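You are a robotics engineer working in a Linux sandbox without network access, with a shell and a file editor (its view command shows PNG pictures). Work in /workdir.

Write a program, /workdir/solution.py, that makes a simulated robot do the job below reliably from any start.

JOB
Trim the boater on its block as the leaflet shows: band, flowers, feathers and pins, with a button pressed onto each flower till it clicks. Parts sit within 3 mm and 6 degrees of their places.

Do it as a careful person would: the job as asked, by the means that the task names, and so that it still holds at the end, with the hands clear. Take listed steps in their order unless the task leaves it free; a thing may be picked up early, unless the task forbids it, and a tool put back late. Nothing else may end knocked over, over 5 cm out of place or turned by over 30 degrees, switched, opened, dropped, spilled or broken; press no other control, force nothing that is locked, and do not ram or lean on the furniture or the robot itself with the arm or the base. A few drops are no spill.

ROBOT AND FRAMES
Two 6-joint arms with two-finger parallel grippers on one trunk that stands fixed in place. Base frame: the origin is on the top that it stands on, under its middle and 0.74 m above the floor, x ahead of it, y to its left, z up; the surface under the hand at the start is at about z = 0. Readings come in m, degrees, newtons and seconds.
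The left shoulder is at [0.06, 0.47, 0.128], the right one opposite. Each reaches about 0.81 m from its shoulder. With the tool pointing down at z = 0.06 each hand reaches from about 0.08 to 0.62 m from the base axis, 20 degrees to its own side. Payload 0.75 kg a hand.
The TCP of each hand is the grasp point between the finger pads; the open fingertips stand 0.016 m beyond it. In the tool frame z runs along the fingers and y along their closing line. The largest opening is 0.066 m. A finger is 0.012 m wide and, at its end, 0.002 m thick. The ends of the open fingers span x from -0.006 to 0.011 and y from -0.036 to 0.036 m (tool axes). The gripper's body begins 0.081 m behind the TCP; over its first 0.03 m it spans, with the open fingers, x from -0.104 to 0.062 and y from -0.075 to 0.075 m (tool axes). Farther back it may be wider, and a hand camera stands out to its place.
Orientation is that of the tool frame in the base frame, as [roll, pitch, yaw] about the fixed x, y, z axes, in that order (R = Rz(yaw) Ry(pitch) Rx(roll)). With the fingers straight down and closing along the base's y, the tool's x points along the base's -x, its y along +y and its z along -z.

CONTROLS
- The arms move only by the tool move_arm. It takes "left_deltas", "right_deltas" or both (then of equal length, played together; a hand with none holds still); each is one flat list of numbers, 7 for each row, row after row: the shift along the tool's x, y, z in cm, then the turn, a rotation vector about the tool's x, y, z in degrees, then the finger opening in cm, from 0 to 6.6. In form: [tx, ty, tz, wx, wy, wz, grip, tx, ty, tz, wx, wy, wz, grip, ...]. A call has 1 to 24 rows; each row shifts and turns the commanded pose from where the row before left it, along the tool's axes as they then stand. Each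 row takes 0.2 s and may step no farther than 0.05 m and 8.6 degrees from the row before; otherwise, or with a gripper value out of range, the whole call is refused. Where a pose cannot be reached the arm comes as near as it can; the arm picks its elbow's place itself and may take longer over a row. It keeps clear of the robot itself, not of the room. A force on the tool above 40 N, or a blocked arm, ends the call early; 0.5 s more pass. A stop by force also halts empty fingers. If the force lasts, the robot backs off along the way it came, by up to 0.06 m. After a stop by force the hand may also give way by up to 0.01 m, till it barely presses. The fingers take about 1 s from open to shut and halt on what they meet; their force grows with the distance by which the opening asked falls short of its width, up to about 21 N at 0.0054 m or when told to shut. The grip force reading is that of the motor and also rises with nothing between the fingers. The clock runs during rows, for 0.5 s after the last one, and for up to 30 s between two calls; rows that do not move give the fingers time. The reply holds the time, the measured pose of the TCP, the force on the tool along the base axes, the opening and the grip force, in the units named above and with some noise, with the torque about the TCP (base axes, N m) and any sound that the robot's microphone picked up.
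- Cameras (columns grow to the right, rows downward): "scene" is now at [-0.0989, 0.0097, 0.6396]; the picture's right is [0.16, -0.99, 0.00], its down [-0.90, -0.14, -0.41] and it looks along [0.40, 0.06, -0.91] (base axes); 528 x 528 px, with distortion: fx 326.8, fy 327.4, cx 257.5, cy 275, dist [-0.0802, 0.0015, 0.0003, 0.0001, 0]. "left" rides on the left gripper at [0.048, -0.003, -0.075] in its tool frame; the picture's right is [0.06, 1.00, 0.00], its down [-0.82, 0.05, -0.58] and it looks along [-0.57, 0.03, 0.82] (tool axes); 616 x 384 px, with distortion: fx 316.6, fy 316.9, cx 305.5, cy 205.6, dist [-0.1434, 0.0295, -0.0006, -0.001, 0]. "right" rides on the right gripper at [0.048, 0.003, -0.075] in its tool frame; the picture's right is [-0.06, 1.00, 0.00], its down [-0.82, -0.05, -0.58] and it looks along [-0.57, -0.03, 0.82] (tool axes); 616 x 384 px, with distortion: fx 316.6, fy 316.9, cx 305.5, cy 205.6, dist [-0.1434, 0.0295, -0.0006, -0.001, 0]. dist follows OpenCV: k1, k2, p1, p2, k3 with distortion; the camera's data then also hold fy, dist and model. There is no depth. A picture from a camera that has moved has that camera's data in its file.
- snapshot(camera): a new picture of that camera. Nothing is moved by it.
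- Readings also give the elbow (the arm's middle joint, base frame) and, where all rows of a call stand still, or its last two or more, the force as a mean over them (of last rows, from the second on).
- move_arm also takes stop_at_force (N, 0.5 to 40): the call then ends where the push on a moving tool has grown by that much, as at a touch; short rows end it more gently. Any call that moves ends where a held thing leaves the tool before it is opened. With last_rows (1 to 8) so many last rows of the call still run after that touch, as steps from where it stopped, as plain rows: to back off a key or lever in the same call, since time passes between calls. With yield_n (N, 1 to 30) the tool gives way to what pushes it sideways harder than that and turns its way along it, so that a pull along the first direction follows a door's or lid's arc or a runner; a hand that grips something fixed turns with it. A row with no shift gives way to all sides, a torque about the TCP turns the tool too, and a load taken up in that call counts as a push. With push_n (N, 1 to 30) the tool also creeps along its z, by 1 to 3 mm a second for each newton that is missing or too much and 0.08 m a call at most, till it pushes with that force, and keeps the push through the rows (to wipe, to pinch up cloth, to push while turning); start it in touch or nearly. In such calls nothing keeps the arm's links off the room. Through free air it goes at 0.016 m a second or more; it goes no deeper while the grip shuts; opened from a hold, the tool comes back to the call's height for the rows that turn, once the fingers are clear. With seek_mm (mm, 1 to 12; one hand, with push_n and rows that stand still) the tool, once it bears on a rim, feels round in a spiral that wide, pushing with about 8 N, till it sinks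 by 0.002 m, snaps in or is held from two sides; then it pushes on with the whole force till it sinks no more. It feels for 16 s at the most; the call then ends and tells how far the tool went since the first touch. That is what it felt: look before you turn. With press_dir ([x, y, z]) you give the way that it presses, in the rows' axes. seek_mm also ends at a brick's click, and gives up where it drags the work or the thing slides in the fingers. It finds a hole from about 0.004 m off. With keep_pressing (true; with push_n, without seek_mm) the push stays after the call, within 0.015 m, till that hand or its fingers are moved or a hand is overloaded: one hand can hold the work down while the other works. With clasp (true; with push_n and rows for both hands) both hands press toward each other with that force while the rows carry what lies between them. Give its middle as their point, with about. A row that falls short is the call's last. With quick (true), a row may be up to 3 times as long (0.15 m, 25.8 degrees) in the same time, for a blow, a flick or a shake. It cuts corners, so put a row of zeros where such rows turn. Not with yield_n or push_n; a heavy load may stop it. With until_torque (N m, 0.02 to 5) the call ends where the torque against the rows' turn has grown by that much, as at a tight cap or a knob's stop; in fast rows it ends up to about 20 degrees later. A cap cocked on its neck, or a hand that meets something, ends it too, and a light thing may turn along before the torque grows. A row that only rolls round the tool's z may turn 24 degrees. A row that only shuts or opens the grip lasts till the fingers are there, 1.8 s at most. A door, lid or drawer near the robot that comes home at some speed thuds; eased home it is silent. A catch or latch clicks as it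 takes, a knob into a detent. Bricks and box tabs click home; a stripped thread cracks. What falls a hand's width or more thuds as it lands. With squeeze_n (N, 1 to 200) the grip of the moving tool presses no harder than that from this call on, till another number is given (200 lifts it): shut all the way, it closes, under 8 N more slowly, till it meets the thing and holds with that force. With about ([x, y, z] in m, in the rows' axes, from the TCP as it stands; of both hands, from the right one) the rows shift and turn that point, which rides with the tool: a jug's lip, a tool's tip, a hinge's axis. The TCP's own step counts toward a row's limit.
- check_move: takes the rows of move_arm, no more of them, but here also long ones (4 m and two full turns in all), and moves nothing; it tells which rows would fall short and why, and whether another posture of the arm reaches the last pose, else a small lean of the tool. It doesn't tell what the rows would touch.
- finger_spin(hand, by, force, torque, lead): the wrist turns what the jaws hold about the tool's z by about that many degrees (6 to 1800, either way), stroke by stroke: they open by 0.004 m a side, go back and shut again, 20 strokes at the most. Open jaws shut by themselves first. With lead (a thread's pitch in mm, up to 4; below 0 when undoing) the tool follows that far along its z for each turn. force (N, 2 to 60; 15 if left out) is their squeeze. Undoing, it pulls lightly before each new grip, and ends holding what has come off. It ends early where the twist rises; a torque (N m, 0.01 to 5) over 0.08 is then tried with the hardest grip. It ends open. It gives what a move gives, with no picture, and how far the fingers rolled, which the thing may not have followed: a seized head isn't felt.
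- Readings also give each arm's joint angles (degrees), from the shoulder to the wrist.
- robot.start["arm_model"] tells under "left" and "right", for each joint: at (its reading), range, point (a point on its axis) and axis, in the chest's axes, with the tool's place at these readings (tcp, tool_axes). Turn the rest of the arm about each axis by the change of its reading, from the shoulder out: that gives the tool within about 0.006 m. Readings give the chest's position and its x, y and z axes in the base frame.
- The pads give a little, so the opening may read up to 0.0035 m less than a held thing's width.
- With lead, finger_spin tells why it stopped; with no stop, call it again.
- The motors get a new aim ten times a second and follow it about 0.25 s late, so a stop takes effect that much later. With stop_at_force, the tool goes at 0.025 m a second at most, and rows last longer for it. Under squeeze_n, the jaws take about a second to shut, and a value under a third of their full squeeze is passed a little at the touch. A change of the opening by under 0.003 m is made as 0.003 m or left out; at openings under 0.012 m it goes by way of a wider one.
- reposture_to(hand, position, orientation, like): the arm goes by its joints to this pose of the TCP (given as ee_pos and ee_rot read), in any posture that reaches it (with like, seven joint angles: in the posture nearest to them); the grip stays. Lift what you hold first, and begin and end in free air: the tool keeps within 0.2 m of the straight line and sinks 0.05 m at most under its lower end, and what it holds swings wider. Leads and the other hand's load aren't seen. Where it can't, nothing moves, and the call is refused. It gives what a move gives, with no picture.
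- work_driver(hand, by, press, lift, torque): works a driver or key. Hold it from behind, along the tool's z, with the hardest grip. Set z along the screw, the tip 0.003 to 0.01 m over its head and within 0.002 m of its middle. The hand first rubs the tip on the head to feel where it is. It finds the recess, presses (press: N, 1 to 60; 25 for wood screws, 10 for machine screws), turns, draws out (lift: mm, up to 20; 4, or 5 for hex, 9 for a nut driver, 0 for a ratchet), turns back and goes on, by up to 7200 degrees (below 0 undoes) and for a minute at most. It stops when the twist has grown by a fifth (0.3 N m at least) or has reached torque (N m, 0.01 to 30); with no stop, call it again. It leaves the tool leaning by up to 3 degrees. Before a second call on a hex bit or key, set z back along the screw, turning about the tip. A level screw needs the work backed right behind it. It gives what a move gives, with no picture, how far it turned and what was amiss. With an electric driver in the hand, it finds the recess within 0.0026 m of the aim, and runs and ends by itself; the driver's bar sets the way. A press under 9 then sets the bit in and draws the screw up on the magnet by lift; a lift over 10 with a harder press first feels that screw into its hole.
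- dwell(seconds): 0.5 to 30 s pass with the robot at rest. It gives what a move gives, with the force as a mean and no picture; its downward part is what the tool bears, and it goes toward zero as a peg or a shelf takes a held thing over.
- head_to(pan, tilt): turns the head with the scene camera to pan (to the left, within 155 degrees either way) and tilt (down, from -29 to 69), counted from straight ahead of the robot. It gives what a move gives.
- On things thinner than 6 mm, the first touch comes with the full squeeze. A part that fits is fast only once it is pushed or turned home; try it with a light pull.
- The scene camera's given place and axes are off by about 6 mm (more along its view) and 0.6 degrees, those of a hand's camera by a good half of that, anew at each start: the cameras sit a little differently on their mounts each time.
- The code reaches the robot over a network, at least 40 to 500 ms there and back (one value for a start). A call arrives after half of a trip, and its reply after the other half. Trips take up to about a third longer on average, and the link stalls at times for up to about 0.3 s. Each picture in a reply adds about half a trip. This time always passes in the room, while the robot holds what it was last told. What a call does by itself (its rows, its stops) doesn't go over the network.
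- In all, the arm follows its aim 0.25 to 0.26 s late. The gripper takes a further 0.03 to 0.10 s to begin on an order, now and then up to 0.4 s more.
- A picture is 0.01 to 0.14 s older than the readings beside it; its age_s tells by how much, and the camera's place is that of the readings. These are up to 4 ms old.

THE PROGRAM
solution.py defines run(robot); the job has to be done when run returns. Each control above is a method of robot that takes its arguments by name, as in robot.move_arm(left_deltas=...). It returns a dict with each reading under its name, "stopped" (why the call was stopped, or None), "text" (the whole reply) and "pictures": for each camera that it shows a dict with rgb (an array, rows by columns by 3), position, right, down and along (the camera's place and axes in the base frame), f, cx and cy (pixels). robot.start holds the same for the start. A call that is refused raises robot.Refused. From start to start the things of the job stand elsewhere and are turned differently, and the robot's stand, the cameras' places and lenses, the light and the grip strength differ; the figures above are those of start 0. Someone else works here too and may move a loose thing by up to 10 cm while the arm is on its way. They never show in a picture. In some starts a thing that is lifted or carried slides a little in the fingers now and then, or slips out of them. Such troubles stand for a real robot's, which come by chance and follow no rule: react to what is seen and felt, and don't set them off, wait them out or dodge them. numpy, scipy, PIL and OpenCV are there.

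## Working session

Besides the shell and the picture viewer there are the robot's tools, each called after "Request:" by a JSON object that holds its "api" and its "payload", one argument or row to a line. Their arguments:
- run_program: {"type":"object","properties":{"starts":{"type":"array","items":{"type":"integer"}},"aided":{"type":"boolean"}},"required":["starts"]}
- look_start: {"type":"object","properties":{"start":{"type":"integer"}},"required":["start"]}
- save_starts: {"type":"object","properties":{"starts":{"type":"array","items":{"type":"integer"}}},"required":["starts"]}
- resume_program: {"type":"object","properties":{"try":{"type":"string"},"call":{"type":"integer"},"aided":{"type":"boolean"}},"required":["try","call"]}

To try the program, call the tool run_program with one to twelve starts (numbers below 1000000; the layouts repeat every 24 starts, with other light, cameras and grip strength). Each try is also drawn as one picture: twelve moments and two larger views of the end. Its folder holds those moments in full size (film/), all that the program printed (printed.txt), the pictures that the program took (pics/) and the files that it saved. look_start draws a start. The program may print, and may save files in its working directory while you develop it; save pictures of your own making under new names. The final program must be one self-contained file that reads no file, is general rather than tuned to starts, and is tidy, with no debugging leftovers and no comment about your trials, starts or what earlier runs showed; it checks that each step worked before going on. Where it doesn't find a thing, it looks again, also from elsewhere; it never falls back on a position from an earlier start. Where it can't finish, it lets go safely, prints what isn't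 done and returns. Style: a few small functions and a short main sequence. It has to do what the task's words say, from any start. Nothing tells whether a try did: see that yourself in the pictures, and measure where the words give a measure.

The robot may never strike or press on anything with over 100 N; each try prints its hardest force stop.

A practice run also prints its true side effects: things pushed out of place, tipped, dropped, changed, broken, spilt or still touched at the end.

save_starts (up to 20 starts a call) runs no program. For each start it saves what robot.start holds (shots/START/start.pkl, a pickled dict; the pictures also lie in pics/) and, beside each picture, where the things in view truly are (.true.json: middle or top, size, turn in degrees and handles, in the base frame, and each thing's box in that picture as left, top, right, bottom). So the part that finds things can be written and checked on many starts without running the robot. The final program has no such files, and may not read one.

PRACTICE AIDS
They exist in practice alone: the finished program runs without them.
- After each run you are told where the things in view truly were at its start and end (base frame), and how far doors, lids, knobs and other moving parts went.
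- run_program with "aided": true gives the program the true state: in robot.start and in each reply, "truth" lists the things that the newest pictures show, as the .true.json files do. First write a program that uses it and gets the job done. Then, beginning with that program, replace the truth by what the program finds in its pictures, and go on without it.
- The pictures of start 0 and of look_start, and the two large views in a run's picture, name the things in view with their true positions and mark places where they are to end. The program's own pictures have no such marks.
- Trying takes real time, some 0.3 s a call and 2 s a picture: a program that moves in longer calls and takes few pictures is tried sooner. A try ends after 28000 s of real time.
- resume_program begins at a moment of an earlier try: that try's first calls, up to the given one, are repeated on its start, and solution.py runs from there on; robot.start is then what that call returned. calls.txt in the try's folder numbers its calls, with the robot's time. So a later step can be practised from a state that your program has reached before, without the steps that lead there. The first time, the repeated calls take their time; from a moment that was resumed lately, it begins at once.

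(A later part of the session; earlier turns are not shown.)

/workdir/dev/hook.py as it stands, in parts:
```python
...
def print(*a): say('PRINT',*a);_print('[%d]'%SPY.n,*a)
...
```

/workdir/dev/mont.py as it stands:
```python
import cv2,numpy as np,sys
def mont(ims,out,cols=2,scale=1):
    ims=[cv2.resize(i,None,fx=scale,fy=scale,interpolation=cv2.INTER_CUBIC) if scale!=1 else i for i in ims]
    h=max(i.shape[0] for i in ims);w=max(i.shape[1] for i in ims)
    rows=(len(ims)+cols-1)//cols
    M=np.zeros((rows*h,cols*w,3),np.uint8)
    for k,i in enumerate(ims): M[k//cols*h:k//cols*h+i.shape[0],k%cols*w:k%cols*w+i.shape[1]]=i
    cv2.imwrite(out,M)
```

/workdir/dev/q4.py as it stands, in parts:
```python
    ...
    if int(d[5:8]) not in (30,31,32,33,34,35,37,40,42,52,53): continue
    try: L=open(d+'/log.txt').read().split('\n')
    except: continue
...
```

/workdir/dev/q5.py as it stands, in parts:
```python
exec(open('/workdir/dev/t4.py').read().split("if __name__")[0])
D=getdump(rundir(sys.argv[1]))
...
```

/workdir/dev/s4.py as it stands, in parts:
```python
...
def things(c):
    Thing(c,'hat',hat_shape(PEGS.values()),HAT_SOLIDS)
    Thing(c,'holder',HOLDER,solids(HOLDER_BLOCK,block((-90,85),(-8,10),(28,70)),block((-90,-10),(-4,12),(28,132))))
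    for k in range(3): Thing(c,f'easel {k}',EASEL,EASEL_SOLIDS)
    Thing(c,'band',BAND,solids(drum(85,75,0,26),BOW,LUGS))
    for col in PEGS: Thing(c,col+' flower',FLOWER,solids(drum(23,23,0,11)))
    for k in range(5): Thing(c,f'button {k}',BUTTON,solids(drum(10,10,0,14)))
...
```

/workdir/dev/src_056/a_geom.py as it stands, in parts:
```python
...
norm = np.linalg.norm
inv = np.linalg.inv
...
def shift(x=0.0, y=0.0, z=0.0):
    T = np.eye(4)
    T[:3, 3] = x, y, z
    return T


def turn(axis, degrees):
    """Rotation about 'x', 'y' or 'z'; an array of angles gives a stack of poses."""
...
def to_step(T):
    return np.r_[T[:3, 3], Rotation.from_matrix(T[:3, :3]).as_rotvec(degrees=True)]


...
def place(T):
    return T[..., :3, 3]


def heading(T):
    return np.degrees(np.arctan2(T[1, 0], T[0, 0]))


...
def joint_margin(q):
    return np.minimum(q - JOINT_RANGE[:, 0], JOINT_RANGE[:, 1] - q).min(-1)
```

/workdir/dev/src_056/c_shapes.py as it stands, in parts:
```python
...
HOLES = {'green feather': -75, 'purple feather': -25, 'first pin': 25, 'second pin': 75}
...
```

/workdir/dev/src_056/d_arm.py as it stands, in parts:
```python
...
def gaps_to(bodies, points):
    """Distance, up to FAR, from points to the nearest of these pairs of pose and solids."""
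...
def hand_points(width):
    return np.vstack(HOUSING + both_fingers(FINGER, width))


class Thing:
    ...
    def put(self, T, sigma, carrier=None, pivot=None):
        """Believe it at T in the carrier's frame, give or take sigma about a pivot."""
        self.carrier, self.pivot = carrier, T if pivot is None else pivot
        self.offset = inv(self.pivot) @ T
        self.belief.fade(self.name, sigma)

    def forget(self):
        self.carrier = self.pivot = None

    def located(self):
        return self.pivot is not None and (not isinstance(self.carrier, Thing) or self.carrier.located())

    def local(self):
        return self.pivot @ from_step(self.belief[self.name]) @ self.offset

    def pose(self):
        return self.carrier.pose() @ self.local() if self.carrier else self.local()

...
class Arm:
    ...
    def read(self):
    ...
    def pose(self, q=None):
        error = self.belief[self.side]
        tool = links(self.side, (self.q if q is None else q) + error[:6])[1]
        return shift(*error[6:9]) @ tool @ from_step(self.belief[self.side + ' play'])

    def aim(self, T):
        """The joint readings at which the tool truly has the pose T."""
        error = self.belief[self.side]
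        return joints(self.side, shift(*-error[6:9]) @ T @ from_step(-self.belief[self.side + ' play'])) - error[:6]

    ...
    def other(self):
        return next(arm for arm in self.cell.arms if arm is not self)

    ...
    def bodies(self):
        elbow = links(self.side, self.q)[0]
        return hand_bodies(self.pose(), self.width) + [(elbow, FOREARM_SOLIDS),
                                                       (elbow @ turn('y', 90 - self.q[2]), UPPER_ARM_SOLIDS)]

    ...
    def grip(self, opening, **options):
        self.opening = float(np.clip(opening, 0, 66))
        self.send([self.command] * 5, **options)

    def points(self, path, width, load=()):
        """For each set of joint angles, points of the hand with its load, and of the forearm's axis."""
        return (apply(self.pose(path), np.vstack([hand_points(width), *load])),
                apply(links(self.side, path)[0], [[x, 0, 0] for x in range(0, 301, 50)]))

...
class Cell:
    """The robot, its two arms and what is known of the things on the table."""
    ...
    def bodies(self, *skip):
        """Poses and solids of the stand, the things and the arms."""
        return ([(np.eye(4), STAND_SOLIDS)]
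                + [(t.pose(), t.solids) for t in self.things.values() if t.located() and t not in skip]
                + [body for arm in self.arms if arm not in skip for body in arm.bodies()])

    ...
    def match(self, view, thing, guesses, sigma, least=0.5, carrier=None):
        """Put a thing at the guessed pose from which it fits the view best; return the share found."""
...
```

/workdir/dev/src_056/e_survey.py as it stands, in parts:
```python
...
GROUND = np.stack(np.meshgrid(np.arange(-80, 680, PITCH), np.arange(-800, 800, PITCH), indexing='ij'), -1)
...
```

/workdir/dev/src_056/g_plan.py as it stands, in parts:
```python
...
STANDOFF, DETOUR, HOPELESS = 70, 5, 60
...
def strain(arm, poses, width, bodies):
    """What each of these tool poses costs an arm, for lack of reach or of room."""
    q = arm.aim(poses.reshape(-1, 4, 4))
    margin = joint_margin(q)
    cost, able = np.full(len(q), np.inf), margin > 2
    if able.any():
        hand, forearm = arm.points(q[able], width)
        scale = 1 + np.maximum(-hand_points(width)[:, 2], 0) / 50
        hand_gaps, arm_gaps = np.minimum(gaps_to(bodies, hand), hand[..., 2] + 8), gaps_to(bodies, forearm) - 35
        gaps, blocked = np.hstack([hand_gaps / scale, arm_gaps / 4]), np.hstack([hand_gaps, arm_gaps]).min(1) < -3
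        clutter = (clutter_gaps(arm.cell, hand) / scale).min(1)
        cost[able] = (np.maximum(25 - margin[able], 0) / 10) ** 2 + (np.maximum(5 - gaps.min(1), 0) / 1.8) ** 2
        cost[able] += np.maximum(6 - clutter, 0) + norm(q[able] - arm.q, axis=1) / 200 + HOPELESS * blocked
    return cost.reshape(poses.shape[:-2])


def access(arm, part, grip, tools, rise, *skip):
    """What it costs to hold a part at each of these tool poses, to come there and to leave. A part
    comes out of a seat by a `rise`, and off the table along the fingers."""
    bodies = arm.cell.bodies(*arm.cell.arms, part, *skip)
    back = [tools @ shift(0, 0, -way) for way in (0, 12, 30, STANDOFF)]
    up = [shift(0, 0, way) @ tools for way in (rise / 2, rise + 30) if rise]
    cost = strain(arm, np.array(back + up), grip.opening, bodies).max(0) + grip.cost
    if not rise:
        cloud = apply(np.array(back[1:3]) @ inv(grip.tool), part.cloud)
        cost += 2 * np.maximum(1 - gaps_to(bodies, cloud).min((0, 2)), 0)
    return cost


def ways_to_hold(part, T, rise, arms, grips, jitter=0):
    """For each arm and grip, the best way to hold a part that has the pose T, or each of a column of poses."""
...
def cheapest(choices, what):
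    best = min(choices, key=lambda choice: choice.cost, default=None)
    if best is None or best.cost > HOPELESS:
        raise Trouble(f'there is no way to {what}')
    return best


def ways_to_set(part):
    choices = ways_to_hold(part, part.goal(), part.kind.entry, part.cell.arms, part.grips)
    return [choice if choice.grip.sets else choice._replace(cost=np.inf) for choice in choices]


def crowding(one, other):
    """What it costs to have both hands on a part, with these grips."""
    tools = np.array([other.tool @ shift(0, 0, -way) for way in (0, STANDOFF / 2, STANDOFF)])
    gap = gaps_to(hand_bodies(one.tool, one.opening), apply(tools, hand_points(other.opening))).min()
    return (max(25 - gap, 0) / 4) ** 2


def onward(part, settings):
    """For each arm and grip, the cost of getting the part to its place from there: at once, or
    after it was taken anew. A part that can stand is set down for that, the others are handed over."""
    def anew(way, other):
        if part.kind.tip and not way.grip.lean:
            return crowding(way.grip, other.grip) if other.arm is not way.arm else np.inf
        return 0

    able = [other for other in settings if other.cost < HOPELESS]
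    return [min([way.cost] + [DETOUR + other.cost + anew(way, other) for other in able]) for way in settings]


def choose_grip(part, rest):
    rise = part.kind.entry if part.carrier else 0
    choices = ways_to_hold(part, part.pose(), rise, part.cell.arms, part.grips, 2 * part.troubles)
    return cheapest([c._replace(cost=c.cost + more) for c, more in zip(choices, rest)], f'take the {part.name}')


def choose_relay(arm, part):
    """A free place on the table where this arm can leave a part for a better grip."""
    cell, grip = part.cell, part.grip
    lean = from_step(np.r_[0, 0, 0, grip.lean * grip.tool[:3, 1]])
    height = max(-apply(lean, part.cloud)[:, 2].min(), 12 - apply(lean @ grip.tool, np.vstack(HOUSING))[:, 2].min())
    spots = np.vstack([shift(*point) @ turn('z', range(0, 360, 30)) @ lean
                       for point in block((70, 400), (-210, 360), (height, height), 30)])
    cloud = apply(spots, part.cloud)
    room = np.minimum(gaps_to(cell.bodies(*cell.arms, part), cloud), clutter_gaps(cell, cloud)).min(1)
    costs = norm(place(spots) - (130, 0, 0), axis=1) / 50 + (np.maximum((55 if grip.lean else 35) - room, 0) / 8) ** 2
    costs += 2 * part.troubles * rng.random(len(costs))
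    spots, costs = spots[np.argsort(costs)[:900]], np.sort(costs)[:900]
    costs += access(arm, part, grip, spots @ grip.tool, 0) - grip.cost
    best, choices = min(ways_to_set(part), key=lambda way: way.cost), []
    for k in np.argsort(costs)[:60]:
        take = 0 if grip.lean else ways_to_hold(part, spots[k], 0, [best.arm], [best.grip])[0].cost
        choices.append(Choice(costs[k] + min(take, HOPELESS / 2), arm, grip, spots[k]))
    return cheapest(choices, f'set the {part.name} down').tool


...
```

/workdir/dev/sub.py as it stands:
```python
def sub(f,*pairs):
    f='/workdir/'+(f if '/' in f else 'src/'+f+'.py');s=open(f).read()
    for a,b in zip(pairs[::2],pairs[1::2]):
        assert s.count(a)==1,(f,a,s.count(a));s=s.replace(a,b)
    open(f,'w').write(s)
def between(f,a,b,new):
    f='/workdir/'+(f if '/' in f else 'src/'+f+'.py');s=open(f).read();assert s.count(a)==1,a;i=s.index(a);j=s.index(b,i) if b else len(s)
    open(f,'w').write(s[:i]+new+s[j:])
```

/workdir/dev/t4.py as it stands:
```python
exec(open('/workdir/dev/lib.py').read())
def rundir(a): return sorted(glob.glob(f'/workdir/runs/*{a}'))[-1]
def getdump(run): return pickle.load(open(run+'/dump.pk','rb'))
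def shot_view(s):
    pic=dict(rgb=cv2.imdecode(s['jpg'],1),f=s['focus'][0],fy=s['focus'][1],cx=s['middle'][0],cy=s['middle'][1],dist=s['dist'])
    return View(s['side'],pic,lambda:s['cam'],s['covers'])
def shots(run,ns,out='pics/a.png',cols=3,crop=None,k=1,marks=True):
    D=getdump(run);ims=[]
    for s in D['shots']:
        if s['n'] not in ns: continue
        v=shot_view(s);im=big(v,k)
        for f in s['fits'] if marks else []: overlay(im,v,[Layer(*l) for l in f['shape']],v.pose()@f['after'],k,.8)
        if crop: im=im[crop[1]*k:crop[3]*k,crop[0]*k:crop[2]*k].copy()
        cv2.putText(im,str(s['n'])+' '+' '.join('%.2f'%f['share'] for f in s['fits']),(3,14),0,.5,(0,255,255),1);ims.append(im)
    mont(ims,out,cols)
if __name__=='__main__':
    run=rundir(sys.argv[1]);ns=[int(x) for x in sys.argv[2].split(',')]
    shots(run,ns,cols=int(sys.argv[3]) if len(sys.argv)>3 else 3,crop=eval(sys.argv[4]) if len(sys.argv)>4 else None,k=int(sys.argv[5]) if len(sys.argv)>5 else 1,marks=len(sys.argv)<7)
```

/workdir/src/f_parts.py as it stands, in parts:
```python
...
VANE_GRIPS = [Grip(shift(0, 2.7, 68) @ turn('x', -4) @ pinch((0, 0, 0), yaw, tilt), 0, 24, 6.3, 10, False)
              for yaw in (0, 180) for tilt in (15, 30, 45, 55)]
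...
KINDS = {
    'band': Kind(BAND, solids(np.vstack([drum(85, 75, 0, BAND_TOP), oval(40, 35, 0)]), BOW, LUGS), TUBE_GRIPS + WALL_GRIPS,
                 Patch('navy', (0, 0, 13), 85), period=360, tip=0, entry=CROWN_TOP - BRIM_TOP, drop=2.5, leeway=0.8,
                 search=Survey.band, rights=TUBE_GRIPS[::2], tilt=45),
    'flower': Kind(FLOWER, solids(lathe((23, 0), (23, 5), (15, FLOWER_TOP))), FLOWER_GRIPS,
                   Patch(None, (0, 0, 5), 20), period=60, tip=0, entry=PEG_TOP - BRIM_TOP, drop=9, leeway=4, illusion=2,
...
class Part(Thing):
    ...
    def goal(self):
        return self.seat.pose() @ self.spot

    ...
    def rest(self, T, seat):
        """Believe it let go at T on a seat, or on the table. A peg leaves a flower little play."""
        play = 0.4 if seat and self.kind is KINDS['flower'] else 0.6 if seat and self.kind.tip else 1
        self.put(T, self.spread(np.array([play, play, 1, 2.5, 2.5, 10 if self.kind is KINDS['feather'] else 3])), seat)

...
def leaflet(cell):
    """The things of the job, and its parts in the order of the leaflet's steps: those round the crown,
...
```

View /workdir/pics/a.png

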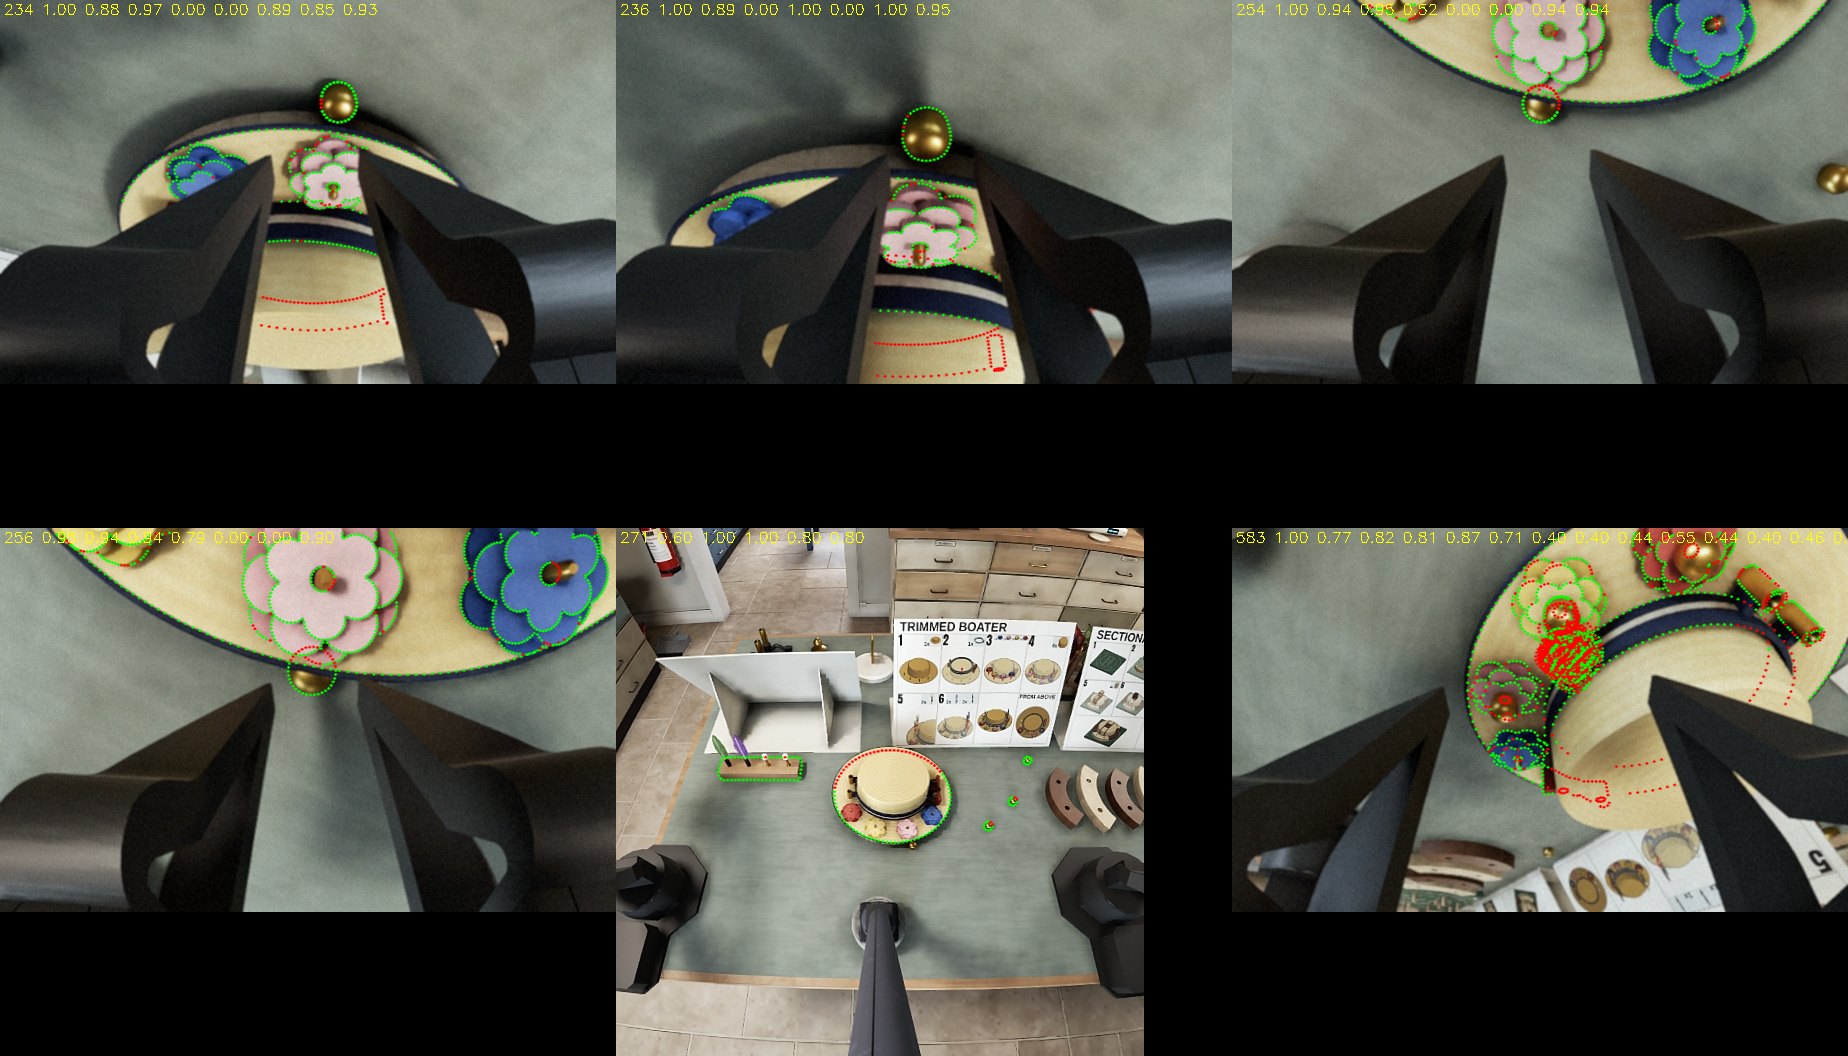

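```bash
cd /workdir && cat dev/lib.py; ls -t dev/*.py | head -30; grep -l "choose_grip" dev/*.py
```

```text
import sys,glob,pickle,json,time,os
sys.path.append('/workdir/dev')
from mont import mont
for f in sorted(glob.glob('/workdir/src/[a-z]_*.py')): exec(compile(open(f).read(),f,'exec'))
np.set_printoptions(precision=1,suppress=True,linewidth=200)
def big(view,s=1): return cv2.resize(view.rgb[:,:,::-1].astype(np.uint8),None,fx=s,fy=s,interpolation=cv2.INTER_CUBIC)
def dots(im,uv,col=(0,0,255),s=1,r=1):
    for u,v in np.reshape(uv,(-1,2)):
        if abs(u)<5000 and abs(v)<5000: cv2.circle(im,(int(((u+.5)*s-.5)*16),int(((v+.5)*s-.5)*16)),int(r*16),col,-1,cv2.LINE_AA,4)
def overlay(im,view,shape,T,s=1,r=1):
    e=outline(view,shape,inv(view.pose())@T)
    if len(e.points)==0: return
    m,st=edge_offsets(view,e,2);ok=(st>.05)&(abs(m)<1.2);uv=view.pixels(e.points)
    dots(im,uv[ok],(0,255,0),s,r);dots(im,uv[~ok],(0,0,255),s,r)
def given(p):
    T=shift(*np.multiply(p['position'],1e3));T[:3,:3]=np.transpose([p['right'],p['down'],p['along']]);return T
def gview(p,cam='scene'):
    T=given(p);return View(cam,p,lambda:T)
def truth_of(layout):
    T={}
    for f in glob.glob(f'/workdir/shots/{layout%24}/pics/*.true.json'):
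        for t in json.load(open(f))['things']: T[(t['name'],tuple(t['centre']))]=t
    return [dict(t,p=np.array(t['centre'])*1e3) for t in T.values()]
def collected():
    return {int(f.split('start')[1].split('/')[0]):pickle.load(open(f,'rb')) for f in sorted(glob.glob('/workdir/runs/016*/views.pk'))}
dev/q5.py
dev/k12.py
dev/k6b.py
dev/k7.py
dev/k6.py
dev/k11.py
dev/k9.py
dev/k10.py
dev/k8.py
dev/k5.py
dev/k4.py
dev/q4.py
dev/q3.py
dev/q2.py
dev/q1.py
dev/p9.py
dev/j6.py
dev/j1.py
dev/p8.py
dev/p7.py
dev/j5.py
dev/p6.py
dev/p5.py
dev/p4.py
dev/p3.py
dev/j4.py
dev/j3.py
dev/j2.py
dev/p2.py
dev/m4.py
dev/hook.py
```

```bash
cd /workdir && cat src/b_vision.py | head -120; cat dev/p9.py | head -50; cat dev/s13.py | head -60
```

```text
# ---------------------------------------------------------------- estimation

class Belief:
    """A joint Gaussian over named blocks of small corrections."""

    def __init__(self):
        self.mean, self.cov, self.slots = np.zeros(0), np.zeros((0, 0)), {}

    def __getitem__(self, name):
        return self.mean[self.slots[name]]

    def fade(self, name, sigma, keep=0.0):
        """Add a block, or let it drift: it keeps that share and tends to a spread of sigma."""
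        if name not in self.slots:
            self.slots[name] = np.arange(len(sigma)) + len(self.mean)
            self.mean, self.cov = np.pad(self.mean, (0, len(sigma))), np.pad(self.cov, (0, len(sigma)))
        k = self.slots[name]
        self.mean[k] *= keep
        self.cov[k] *= keep
        self.cov[:, k] *= keep
        self.cov[k, k] += np.square(sigma) * (1 - keep * keep)

    def loosen(self, name, sigma):
        k = self.slots[name]
        self.cov[k, k] += np.square(sigma)

    def slope(self, pose):
        """pose() and its derivative by every correction, as steps in its own frame."""
        T, J = pose(), np.zeros((6, len(self.mean)))
        back = inv(T)
        for k in range(len(self.mean)):
            self.mean[k] += 1e-3
            D = back @ pose()
            self.mean[k] -= 1e-3
            J[:, k] = np.r_[place(D), np.degrees([D[2, 1], D[0, 2], D[1, 0]])] / 1e-3
        return T, J


class View:
    """A picture, with a function that gives its camera's believed pose."""

    def __init__(self, camera, picture, pose, covers=()):
        self.camera = camera
        self.rgb, self.pose, self.covers = picture['rgb'].astype(np.float32), pose, covers
        self.focus = np.array([picture['f'], picture.get('fy', picture['f'])])
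        self.middle = np.array([picture['cx'], picture['cy']])
        self.dist = np.array(picture.get('dist', np.zeros(5)), float)
        self.size = np.array(self.rgb.shape[1::-1])

    def pixels(self, points):
        """Pixels of points that are given in the camera's frame."""
        xy = np.clip(points[..., :2] / np.maximum(points[..., 2:], 1), -1.6, 1.6)
        k1, k2, p1, p2 = self.dist[:4]
        r2 = (xy * xy).sum(-1, keepdims=True)
        xy = xy * (1 + k1 * r2 + k2 * r2 * r2 + 2 * (xy @ [p2, p1])[..., None]) + r2 * [p2, p1]
        return xy * self.focus + self.middle

    def project(self, points):
        return self.pixels(apply(inv(self.pose()), points))

    def on_plane(self, pixels, height):
        """The points at that height which show at these pixels."""
        xy = (np.reshape(pixels, (-1, 1, 2)) - self.middle) / self.focus
        xy = cv2.undistortPoints(xy, np.eye(3), self.dist)[:, 0]
        T = self.pose()
        rays = np.c_[xy, np.ones(len(xy))] @ T[:3, :3].T
        return place(T) + rays * (height - T[2, 3]) / np.minimum(rays[:, 2:], -1e-3)

    def colours(self, pixels):
        p = pixels.astype(np.float32)
        return cv2.remap(self.rgb, p[..., 0], p[..., 1], cv2.INTER_LINEAR, borderMode=cv2.BORDER_REPLICATE)


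# A shape is a list of layers, the foremost first. A layer is the union of convex pieces (point
# clouds) or, if it is a hole, what they have in common. tint is a colour direction, or either of
# two, in which its inside outshines its outside; or ANY; or HIDES, if it only covers those behind.
# A layer that is nearly round is not trusted to tell the yaw.
Layer = namedtuple('Layer', 'tint pieces hole round', defaults=[False, False])
Outline = namedtuple('Outline', 'points normals tints layers')
ANY, HIDES = (0, 0, 0), None


def silhouette(piece):
    """Corners of a convex piece's silhouette (camera frame) and its sides' outward normals."""
    piece = piece[piece[:, 2] > 10]
    xy = (piece[:, :2] / piece[:, 2:]).astype(np.float32)
    order = cv2.convexHull(xy, returnPoints=False)[:, 0] if len(xy) > 2 else []
    if len(order) < 3:
        return None
    corners = piece[np.r_[order, order[0]]]
    flat = corners[:, :2] / corners[:, 2:]
    sides = np.diff(flat, axis=0)
    lengths = norm(sides, axis=1) + 1e-12
    return corners, flat, sides[:, ::-1] * [1, -1] / lengths[:, None], lengths


def outside(hull, points):
    """How far points lie outside a silhouette, in focal lengths."""
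    _, flat, normals, _ = hull
    return (points[:, :2] / points[:, 2:] @ normals.T - (flat[:-1] * normals).sum(1)).max(1)


def outline(view, shape, T):
    """Points along the edges of a shape that has the pose T in the camera's frame, as far as
    neither the shape itself nor the view's covers hide them."""
    pixel = 1 / view.focus[0]
    front, found = [h for h in map(silhouette, view.covers) if h], []
    for number, layer in enumerate(shape):
        hulls = [h for h in (silhouette(apply(T, p)) for p in layer.pieces) if h]
        for hull in hulls if layer.tint is not HIDES else ():
            corners, _, normals, lengths = hull
            arc = np.r_[0, np.cumsum(lengths)]
            count = int(np.clip(arc[-1] / (4 * pixel), 10, 3000))
            along = np.interp((np.arange(count) + 0.5) / count * arc[-1], arc, np.arange(len(arc)))
            k = along.astype(int)
            points = corners[k] + (along - k)[:, None] * (corners[k + 1] - corners[k])
            shown = np.flatnonzero((abs(view.pixels(points) - view.size / 2) < view.size / 2 - 4).all(1))
            shown = shown[::1 + len(shown) // 150]
            points, k, seen = points[shown], k[shown], np.full(len(shown), True)
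            for other in front:
import pickle,glob,sys,numpy as np,warnings
warnings.simplefilter('ignore')
wrap=lambda a:(a+180)%360-180
from collections import Counter
tot=Counter();ev=Counter()
for run in sorted(glob.glob('/workdir/runs/%s_*'%sys.argv[1])):
    try: D=pickle.load(open(run+'/press.pk','rb'))
    except: continue
    last=None;txt=[];F={}
    for i,r in enumerate(D):
        tot[r['how']]+=1;hit=False
        for s in r['steps']:
            if last is not None:
                d=s['state']-last;y=abs(wrap(d[2:,3]))
                if np.nanmax(y)>2.5 or np.nanmax(abs(d[2:,2]))>1.5: txt.append('%d:%s(%s)'%(i,s['name'],','.join('%d'%v for v in np.nan_to_num(y))));hit=True
            last=s['state'];F.setdefault(s['name'],[]).append(s['F'][2])
        ev[r['how']]+=hit
    print(run[-3:],D[0]['side'],len(D),*txt,{k:round(np.median(v)) for k,v in F.items() if k in('p25','h')})
print(tot,ev)
exec(open('/workdir/dev/s9.py').read().split("if __name__=='__main__':\n    C=")[0])
ims=[]
for name,l,st,s in [c for c in cases() if c[0] in sys.argv[1:]]:
    if s: c=Cell(Fake(st));v=shot_view(s);v.camera=None;v.pose=lambda:s['cam']@from_step(c.belief['scene'])
    else: c,v=cell_view(st,'scene')
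    leaflet(c);S=Survey(c,v);S.hat(c['hat'])
    _m=c.match
    def m(view,thing,g,*a,**k):
        r=_m(view,thing,g,*a,**k);print(name,thing.name,place(g[0]),heading(g[0]),r,place(thing.pose()),heading(thing.pose()));overlay(im,v,thing.shape,thing.pose(),3);return r
    c.match=m;im=big(v,3);S.holder(c['holder'])
    print([(t['p'],t['yaw']) for t in truth_of(l) if 'holder' in t['name']][:1])
    ims+=[im[400:1300,100:1500]]
mont(ims,'pics/a.png',1)
```

```bash
cd /workdir && cat > dev/pl.py <<'P'
exec(open('/workdir/dev/t4.py').read().split("if __name__")[0])
import re
class Fake:
    def __init__(s,st): s.start=st
    class Refused(Exception): pass
def cell_at(run,n,D=None):
    D=D or getdump(run);reply=[l[3] for l in D['log'] if l[0]<=n and 'time' in l[3]][-1]
    c=Cell(Fake(reply));leaflet(c);c.room=np.full(GROUND.shape[:2],100.)
    for l in open(run+'/log.txt'):
        m=re.match(r'\[\d+\] calibrated (\w+) .*\] \[(.*)\]',l)
        if m: c.belief.mean[c.belief.slots[m[1]]]=np.array(m[2].split(),float)
    P=[s for s in D['shots'] if s['n']<=n][-1]['poses']
    for name,t in c.things.items():
        if name not in P: t.forget();continue
        T=P[name];car=None
        if isinstance(t,Part):
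            if t.seat.located() and norm(place(T-t.goal()))<8: car=t.seat
            elif name in HOLES and 'holder' in P and norm(place(inv(P['holder'])@T)-(HOLES[name],0,28))<8: car=c['holder']
        t.put(inv(car.pose())@T if car else T,np.ones(6),car)
    return c
def parts_of(arm,poses,width,bodies):
    q=arm.aim(poses);hand,fore=arm.points(q,width);scale=1+np.maximum(-hand_points(width)[:,2],0)/50
    hg=np.minimum(gaps_to(bodies,hand),hand[...,2]+8);ag=gaps_to(bodies,fore)-35
    k=(hg/scale).min(0).argmin()
    return 'margin %.0f hand %.1f (scaled %.1f at %s) arm %.0f'%(joint_margin(q).min(),hg.min(),(hg/scale).min(),hand_points(width)[k].round(),ag.min())
def show(c,name,top=8):
    p=c[name];rest=onward(p,ways_to_set(p));rise=p.kind.entry if p.carrier else 0
    ch=ways_to_hold(p,p.pose(),rise,c.arms,p.grips)
    for w,m in sorted(zip(ch,rest),key=lambda x:x[0].cost+x[1])[:top]:
        T=p.pose()@w.tool;poses=np.array([T@shift(0,0,-k) for k in (0,12,30,70)]+[shift(0,0,k)@T for k in (rise/2,rise+30) if rise])
        print(w.arm.side,[k for k,g in enumerate(p.grips) if g is w.grip][0],'take %.1f rest %.1f'%(w.cost,m),'dir %.0f'%np.degrees(np.arctan2(T[1,2],T[0,2])),parts_of(w.arm,poses,w.grip.opening,c.bodies(*c.arms,p)))
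if __name__=='__main__':
    c=cell_at(rundir(sys.argv[1]),int(sys.argv[2]));show(c,sys.argv[3],int(sys.argv[4]) if len(sys.argv)>4 else 8)
P
export OMP_NUM_THREADS=1; python3 dev/pl.py 058_start506 234 "red flower's button" 12; python3 dev/pl.py 058_start502 579 "purple feather" 8;  python3 dev/pl.py 058_start502 522 "green feather" 6; python3 dev/pl.py 058_start502 522 "purple feather" 6
```

```text
right 1 take 23.6 rest 4.2 dir 30 margin 29 hand -2.4 (scaled -2.4 at [ 2. 14.  8.]) arm 25
right 5 take 26.0 rest 4.9 dir 30 margin 29 hand -2.5 (scaled -2.5 at [  2. -14.   8.]) arm 25
right 6 take 26.8 rest 5.9 dir 0 margin 42 hand -2.1 (scaled -2.1 at [ -5. -14.   8.]) arm 16
right 2 take 24.9 rest 8.6 dir 30 margin 22 hand -1.9 (scaled -1.9 at [ 2. 14.  8.]) arm 25
right 3 take 26.7 rest 8.6 dir 30 margin 25 hand -1.9 (scaled -1.9 at [ 2. 14.  8.]) arm 25
right 4 take 29.0 rest 8.6 dir 30 margin 25 hand -2.1 (scaled -2.1 at [-2. 14. 16.]) arm 25
right 0 take 86.9 rest 3.7 dir 47 margin 42 hand -3.4 (scaled -3.4 at [ 2. 14.  8.]) arm 25
left 0 take 88.1 rest 3.6 dir 47 margin 17 hand -3.3 (scaled -3.3 at [  2. -14.   8.]) arm 25
left 5 take 88.3 rest 4.7 dir 0 margin 20 hand -3.4 (scaled -2.9 at [ 13. -14.  -8.]) arm 25
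left 2 take 85.5 rest 8.6 dir 0 margin 19 hand -2.6 (scaled -2.6 at [10. 14.  8.]) arm -8
left 1 take 92.2 rest 3.8 dir 0 margin 20 hand -4.5 (scaled -3.9 at [-11.  14.  -8.]) arm 25
left 6 take 91.9 rest 5.8 dir 0 margin 19 hand -2.1 (scaled -2.1 at [ -5. -14.   8.]) arm -13
left 3 take 89.2 rest 7.8 dir -99 margin 36 hand -14.8 (scaled -4.6 at [ -32.   75. -111.]) arm 17
left 15 take 2.6 rest 98.4 dir -51 margin 16 hand 2.8 (scaled 2.8 at [ 8. 13. 16.]) arm 25
left 2 take 95.1 rest 7.8 dir -102 margin 38 hand -14.5 (scaled -5.6 at [-32.  75. -81.]) arm 9
left 14 take 3.5 rest 102.9 dir -53 margin 16 hand 2.5 (scaled 2.5 at [ 8. 13. 16.]) arm 25
left 1 take 91.0 rest 20.1 dir -108 margin 39 hand -14.4 (scaled -4.9 at [ 32.  75. -96.]) arm 7
left 0 take 87.8 rest 35.6 dir -120 margin 37 hand -14.2 (scaled -4.4 at [  32.   75. -111.]) arm 16
left 6 take 87.8 rest 36.6 dir 98 margin 7 hand -11.0 (scaled -3.8 at [-32. -75. -96.]) arm 16
left 4 take 87.6 rest 74.4 dir 126 margin 24 hand -12.4 (scaled -4.3 at [ 32. -75. -81.]) arm 22
left 5 take 1.5 rest 12.7 dir 92 margin 24 hand 8.6 (scaled 2.9 at [ -32.  -75. -111.]) arm 25
left 6 take 3.9 rest 11.0 dir 89 margin 16 hand 2.6 (scaled 1.5 at [ 18. -12. -42.]) arm 25
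left 7 take 6.0 rest 11.1 dir 88 margin 11 hand 1.0 (scaled 0.7 at [ 16. -12. -28.]) arm 25
left 3 take 11.4 rest 8.7 dir -97 margin 34 hand -2.3 (scaled -0.7 at [ -32.   75. -111.]) arm 25
left 4 take 2.8 rest 36.5 dir 99 margin 32 hand 5.3 (scaled 2.0 at [-32. -75. -81.]) arm 25
left 0 take 10.0 rest 37.4 dir -108 margin 41 hand -1.1 (scaled -0.4 at [ 32.  75. -96.]) arm 25
left 3 take 86.6 rest 7.8 dir -99 margin 38 hand -12.4 (scaled -4.1 at [-32.  75. -96.]) arm 18
left 2 take 93.4 rest 7.8 dir -102 margin 40 hand -13.7 (scaled -5.2 at [-32.  75. -81.]) arm 11
left 1 take 91.3 rest 20.1 dir -108 margin 40 hand -13.6 (scaled -4.9 at [ 11.  75. -81.]) arm 11
left 15 take 15.1 rest 98.4 dir -50 margin 17 hand -2.5 (scaled -1.6 at [ 16.  34. -28.]) arm 25
left 14 take 15.3 rest 102.9 dir -51 margin 12 hand -2.2 (scaled -1.4 at [-16.  34. -28.]) arm 25
left 6 take 84.1 rest 36.6 dir 96 margin 4 hand -9.6 (scaled -3.0 at [ -32.  -75. -111.]) arm 20
```

```bash
cd /workdir && grep -n "survey" runs/058_start506/log.txt | cut -c1-260 | head -5; cat > dev/pl2.py <<'P'
exec(open('/workdir/dev/pl.py').read().split("if __name__")[0])
c=cell_at(rundir('058_start506'),234)
for t in c.things.values():
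    if t.located() and 'button' in t.name: print(t.name,place(t.pose()))
for t in c.things.values():
    if t.located() and 'button' in t.name and t.name[:3]!='red': t.forget()
show(c,"red flower's button",8)
c=cell_at(rundir('058_start502'),579);p=c['purple feather']
print(place(c['holder'].pose()),heading(c['holder'].pose()),to_step(p.local()))
for t in c.things.values():
    if 'easel' in t.name: print(t.name,place(t.pose()),heading(t.pose()))
P
export OMP_NUM_THREADS=1; python3 dev/pl2.py; grep -E "survey|holder" runs/058_start502/log.txt | cut -c1-200|head; python3 dev/t4.py 058_start502 4,520,579,582 2
```

```text
1:[4] survey hath(297,-37) holh(378,289) eas0(633,249) eas1(444,-256) eas2(439,-708) banb(189,252) redf(396,-216) yelf(118,-29) pinf(361,-327) bluf(130,-330) redb(173,-80) yelb(406,-393) pinb(220,-254) blub(285,-326)
4:[20] survey hath(296,-36) holh(377,291) eas0(632,250) eas1(443,-255) eas2(437,-706) banb(188,254) redf(395,-215) yelf(117,-28) pinf(360,-325) bluf(129,-328) redb(177,-87) yelb(172,-75) pinb(405,-392) blub(218,-253)
116:[246] survey hath(296,-35) holh(377,291) eas0(632,250) eas1(443,-255) eas2(437,-706) redb(178,-87) yelb(171,-76) pinb(405,-391) blub(218,-253)
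127:[271] survey hath(298,-36) holh(377,291) eas0(632,250) eas1(443,-254) eas2(437,-706) redb(405,-391) yelb(218,-253) pinb(283,-324) blub?
263:[570] survey hath(296,-36) holh(376,291) eas0(632,251) eas1(443,-254) eas2(437,-706) blub(405,-391)
[4] survey hath(291,-27) holh(380,264) eas0(625,263) eas1(449,-190) eas2(441,-696) banb(140,237) redf(106,-76) yelf(376,-162) pinf(37,-243) bluf(313,-296) redb(215,-162) yelb(111,-198) pinb(295,-177) 
[20] survey hath(291,-27) holh(379,263) eas0(625,263) eas1(449,-190) eas2(441,-696) banb(140,237) redf(105,-76) yelf(376,-163) pinf(37,-243) bluf(313,-296) redb(215,-162) yelb(111,-198) pinb(297,-181)
[191] survey hath(292,-27) holh(379,263) eas0(625,263) eas1(448,-190) eas2(440,-696) bluf(244,-266) redb(215,-162) yelb(111,-197) pinb(49,-141) blub(299,-191)Traceback (most recent call last):
  File "/workdir/dev/pl2.py", line 1, in <module>
    exec(open('/workdir/dev/pl.py').read().split("if __name__")[0])
    ~~~~^^^^^^^^^^^^^^^^^^^^^^^^^^^^^^^^^^^^^^^^^^^^^^^^^^^^^^^^^^^
  File "<string>", line 1
    exec(open('/workdir/dev/t4.py').read().split("
                                                 ^
SyntaxError: unterminated string literal (detected at line 1)
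```

View /workdir/pics/a.png

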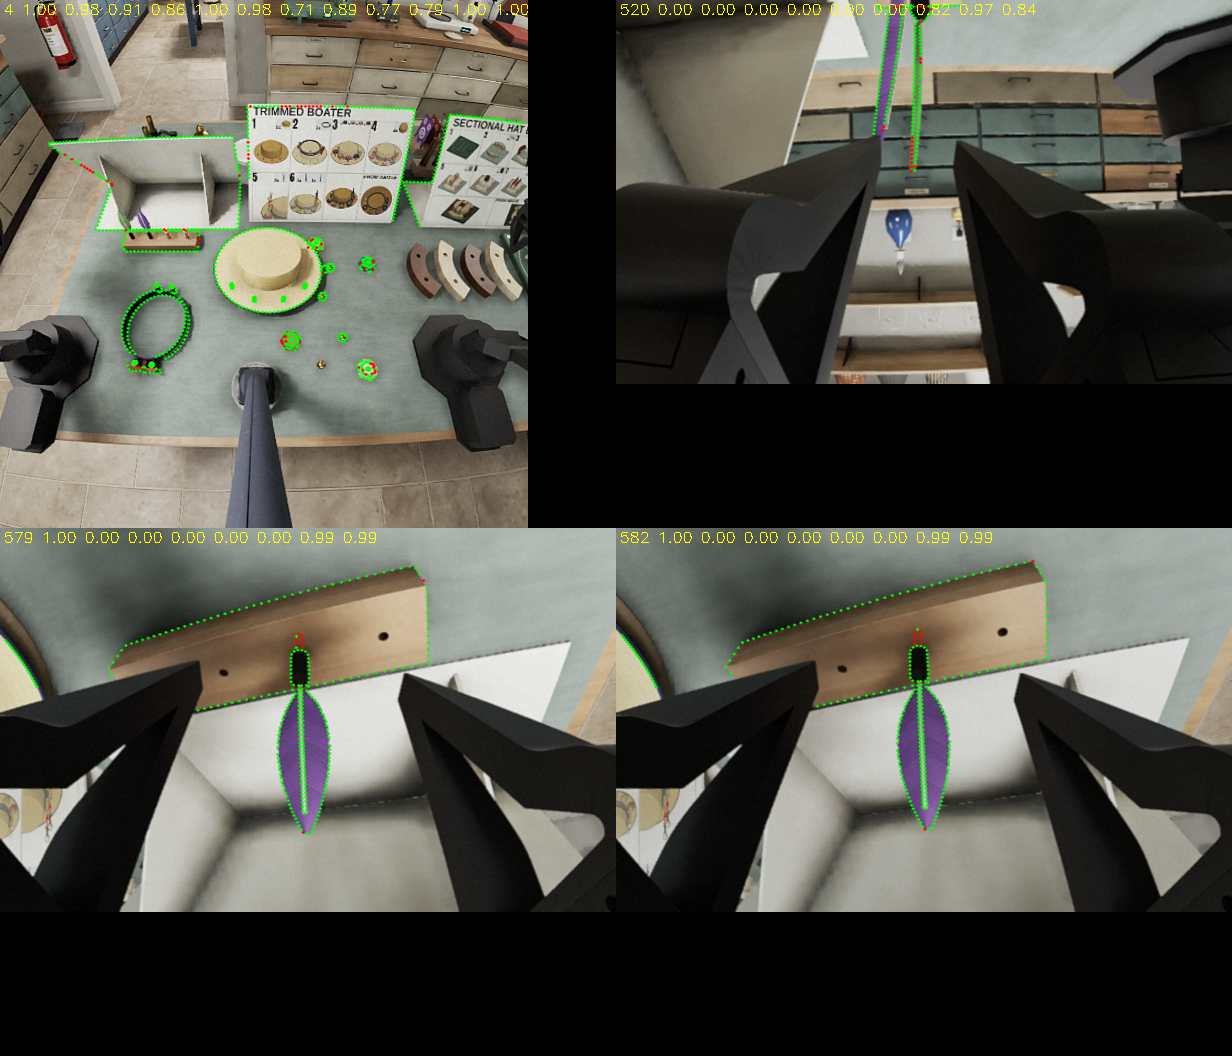

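```bash
cd /workdir && sed -i 's/split("if __name__")\[0\])$/split("if __na"+"me__")[0])/' dev/pl.py dev/pl2.py && export OMP_NUM_THREADS=1; python3 dev/pl2.py
```

```text
red flower's button [177.1 -86.1   0. ]
yellow flower's button [172.7 -77.8   0. ]
pink flower's button [ 405.4 -391.7   -0. ]
blue flower's button [ 218.9 -253.4    0. ]
right 3 take 8.6 rest 8.6 dir 30 margin 25 hand 0.5 (scaled 0.5 at [ -8. -14.   0.]) arm 25
right 1 take 14.0 rest 4.2 dir 30 margin 29 hand -0.6 (scaled -0.6 at [ -8. -24.   0.]) arm 25
right 5 take 13.5 rest 4.9 dir 30 margin 29 hand 0.2 (scaled 0.2 at [11. 24.  0.]) arm 25
right 4 take 10.2 rest 8.6 dir 30 margin 25 hand 0.5 (scaled 0.5 at [ -8. -14.   0.]) arm 25
right 0 take 15.8 rest 3.7 dir 47 margin 33 hand -2.1 (scaled -0.9 at [10. 20.  8.]) arm 25
left 0 take 16.1 rest 3.6 dir 47 margin 17 hand -2.1 (scaled -1.0 at [10. 20.  8.]) arm 25
right 2 take 12.1 rest 8.6 dir 30 margin 22 hand -0.3 (scaled -0.3 at [-8. 14.  0.]) arm 25
right 6 take 17.6 rest 5.9 dir 30 margin 22 hand -1.4 (scaled -1.4 at [11. 24.  0.]) arm 25
[379.1 262.6  -0.2] -89.75345357554322 [-25.3   0.2  28.1  -5.8  -3.   -2.9]
easel 0 [625.  262.9  -0. ] -179.98764170664768
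easel 1 [ 448.2 -190.3   -0. ] 1.5819543177313669
easel 2 [ 439.6 -695.9   -0.1] -0.5538739739308229
```

```bash
cd /workdir && cp -r src dev/src_058 && python3 - <<'P'
exec(open('dev/sub.py').read())
sub('g_plan',
"""        cost[able] += np.maximum(6 - clutter, 0) + norm(q[able] - arm.q, axis=1) / 200 + HOPELESS * blocked
""",
"""        cost[able] += np.maximum(6 - clutter, 0) + norm(q[able] - arm.q, axis=1) / 200
        cost[able] += 8 * np.clip(0.3 - gaps.min(1), 0, 1) + HOPELESS * blocked
""",
"for way in (0, 12, 30, STANDOFF)]","for way in (0, 3, 6, 12, 30, STANDOFF)]",
"np.array(back[1:3]) @ inv(grip.tool)","np.array(back[3:5]) @ inv(grip.tool)")
between('g_plan','def choose_grip','def choose_relay','''def choose_grip(part, rest):
    """The best way to take a part. A pinch on its vane may swivel a feather that stands in a hole."""
    rise, choices = part.kind.entry if part.carrier else 0, []
    for swivel in (0, -12, 12, -24, 24, -36, 36) if rise and part.kind is KINDS['feather'] else (0,):
        T, grips = turn('z', swivel), VANE_GRIPS if swivel else part.grips
        for way in ways_to_hold(part, part.pose() @ T, rise, part.cell.arms, grips, 2 * part.troubles):
            choices.append(way._replace(cost=way.cost + rest(way) + abs(swivel) / 4, tool=T @ way.tool))
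    return cheapest(choices, f'take the {part.name}')


''')
between('g_plan','def onward','def choose_grip','''def onward(part, settings, way):
    """The cost of getting a part to its place when it is held that way: at once, or after it was
    taken anew. A part that can stand is set down for that, the others are handed over."""
    def detour(other):
        if other.arm is way.arm and other.grip is way.grip:
            return 0
        if part.kind.tip and not way.grip.lean:
            return DETOUR + crowding(way.grip, other.grip) if other.arm is not way.arm else np.inf
        return DETOUR

    return min([other.cost + detour(other) for other in settings if other.cost < HOPELESS], default=np.inf)


''')
P
grep -n "onward\|choose_grip" src/*.py dev/hook.py
```

```text
src/g_plan.py:67:def onward(part, settings, way):
src/g_plan.py:80:def choose_grip(part, rest):
src/h_work.py:250:    rest, seen = onward(part, ways_to_set(part)), None
src/h_work.py:252:        _, arm, grip, tool = choose_grip(part, rest)
src/h_work.py:378:    way, least = next((way, least) for way, least in zip(settings, onward(part, settings))
dev/hook.py:65:wrap_(None,'choose_grip',lambda o,p,r:say('GRIP',p.name,o.arm.side,gi(p,o.grip),'%.1f'%o.cost))
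```

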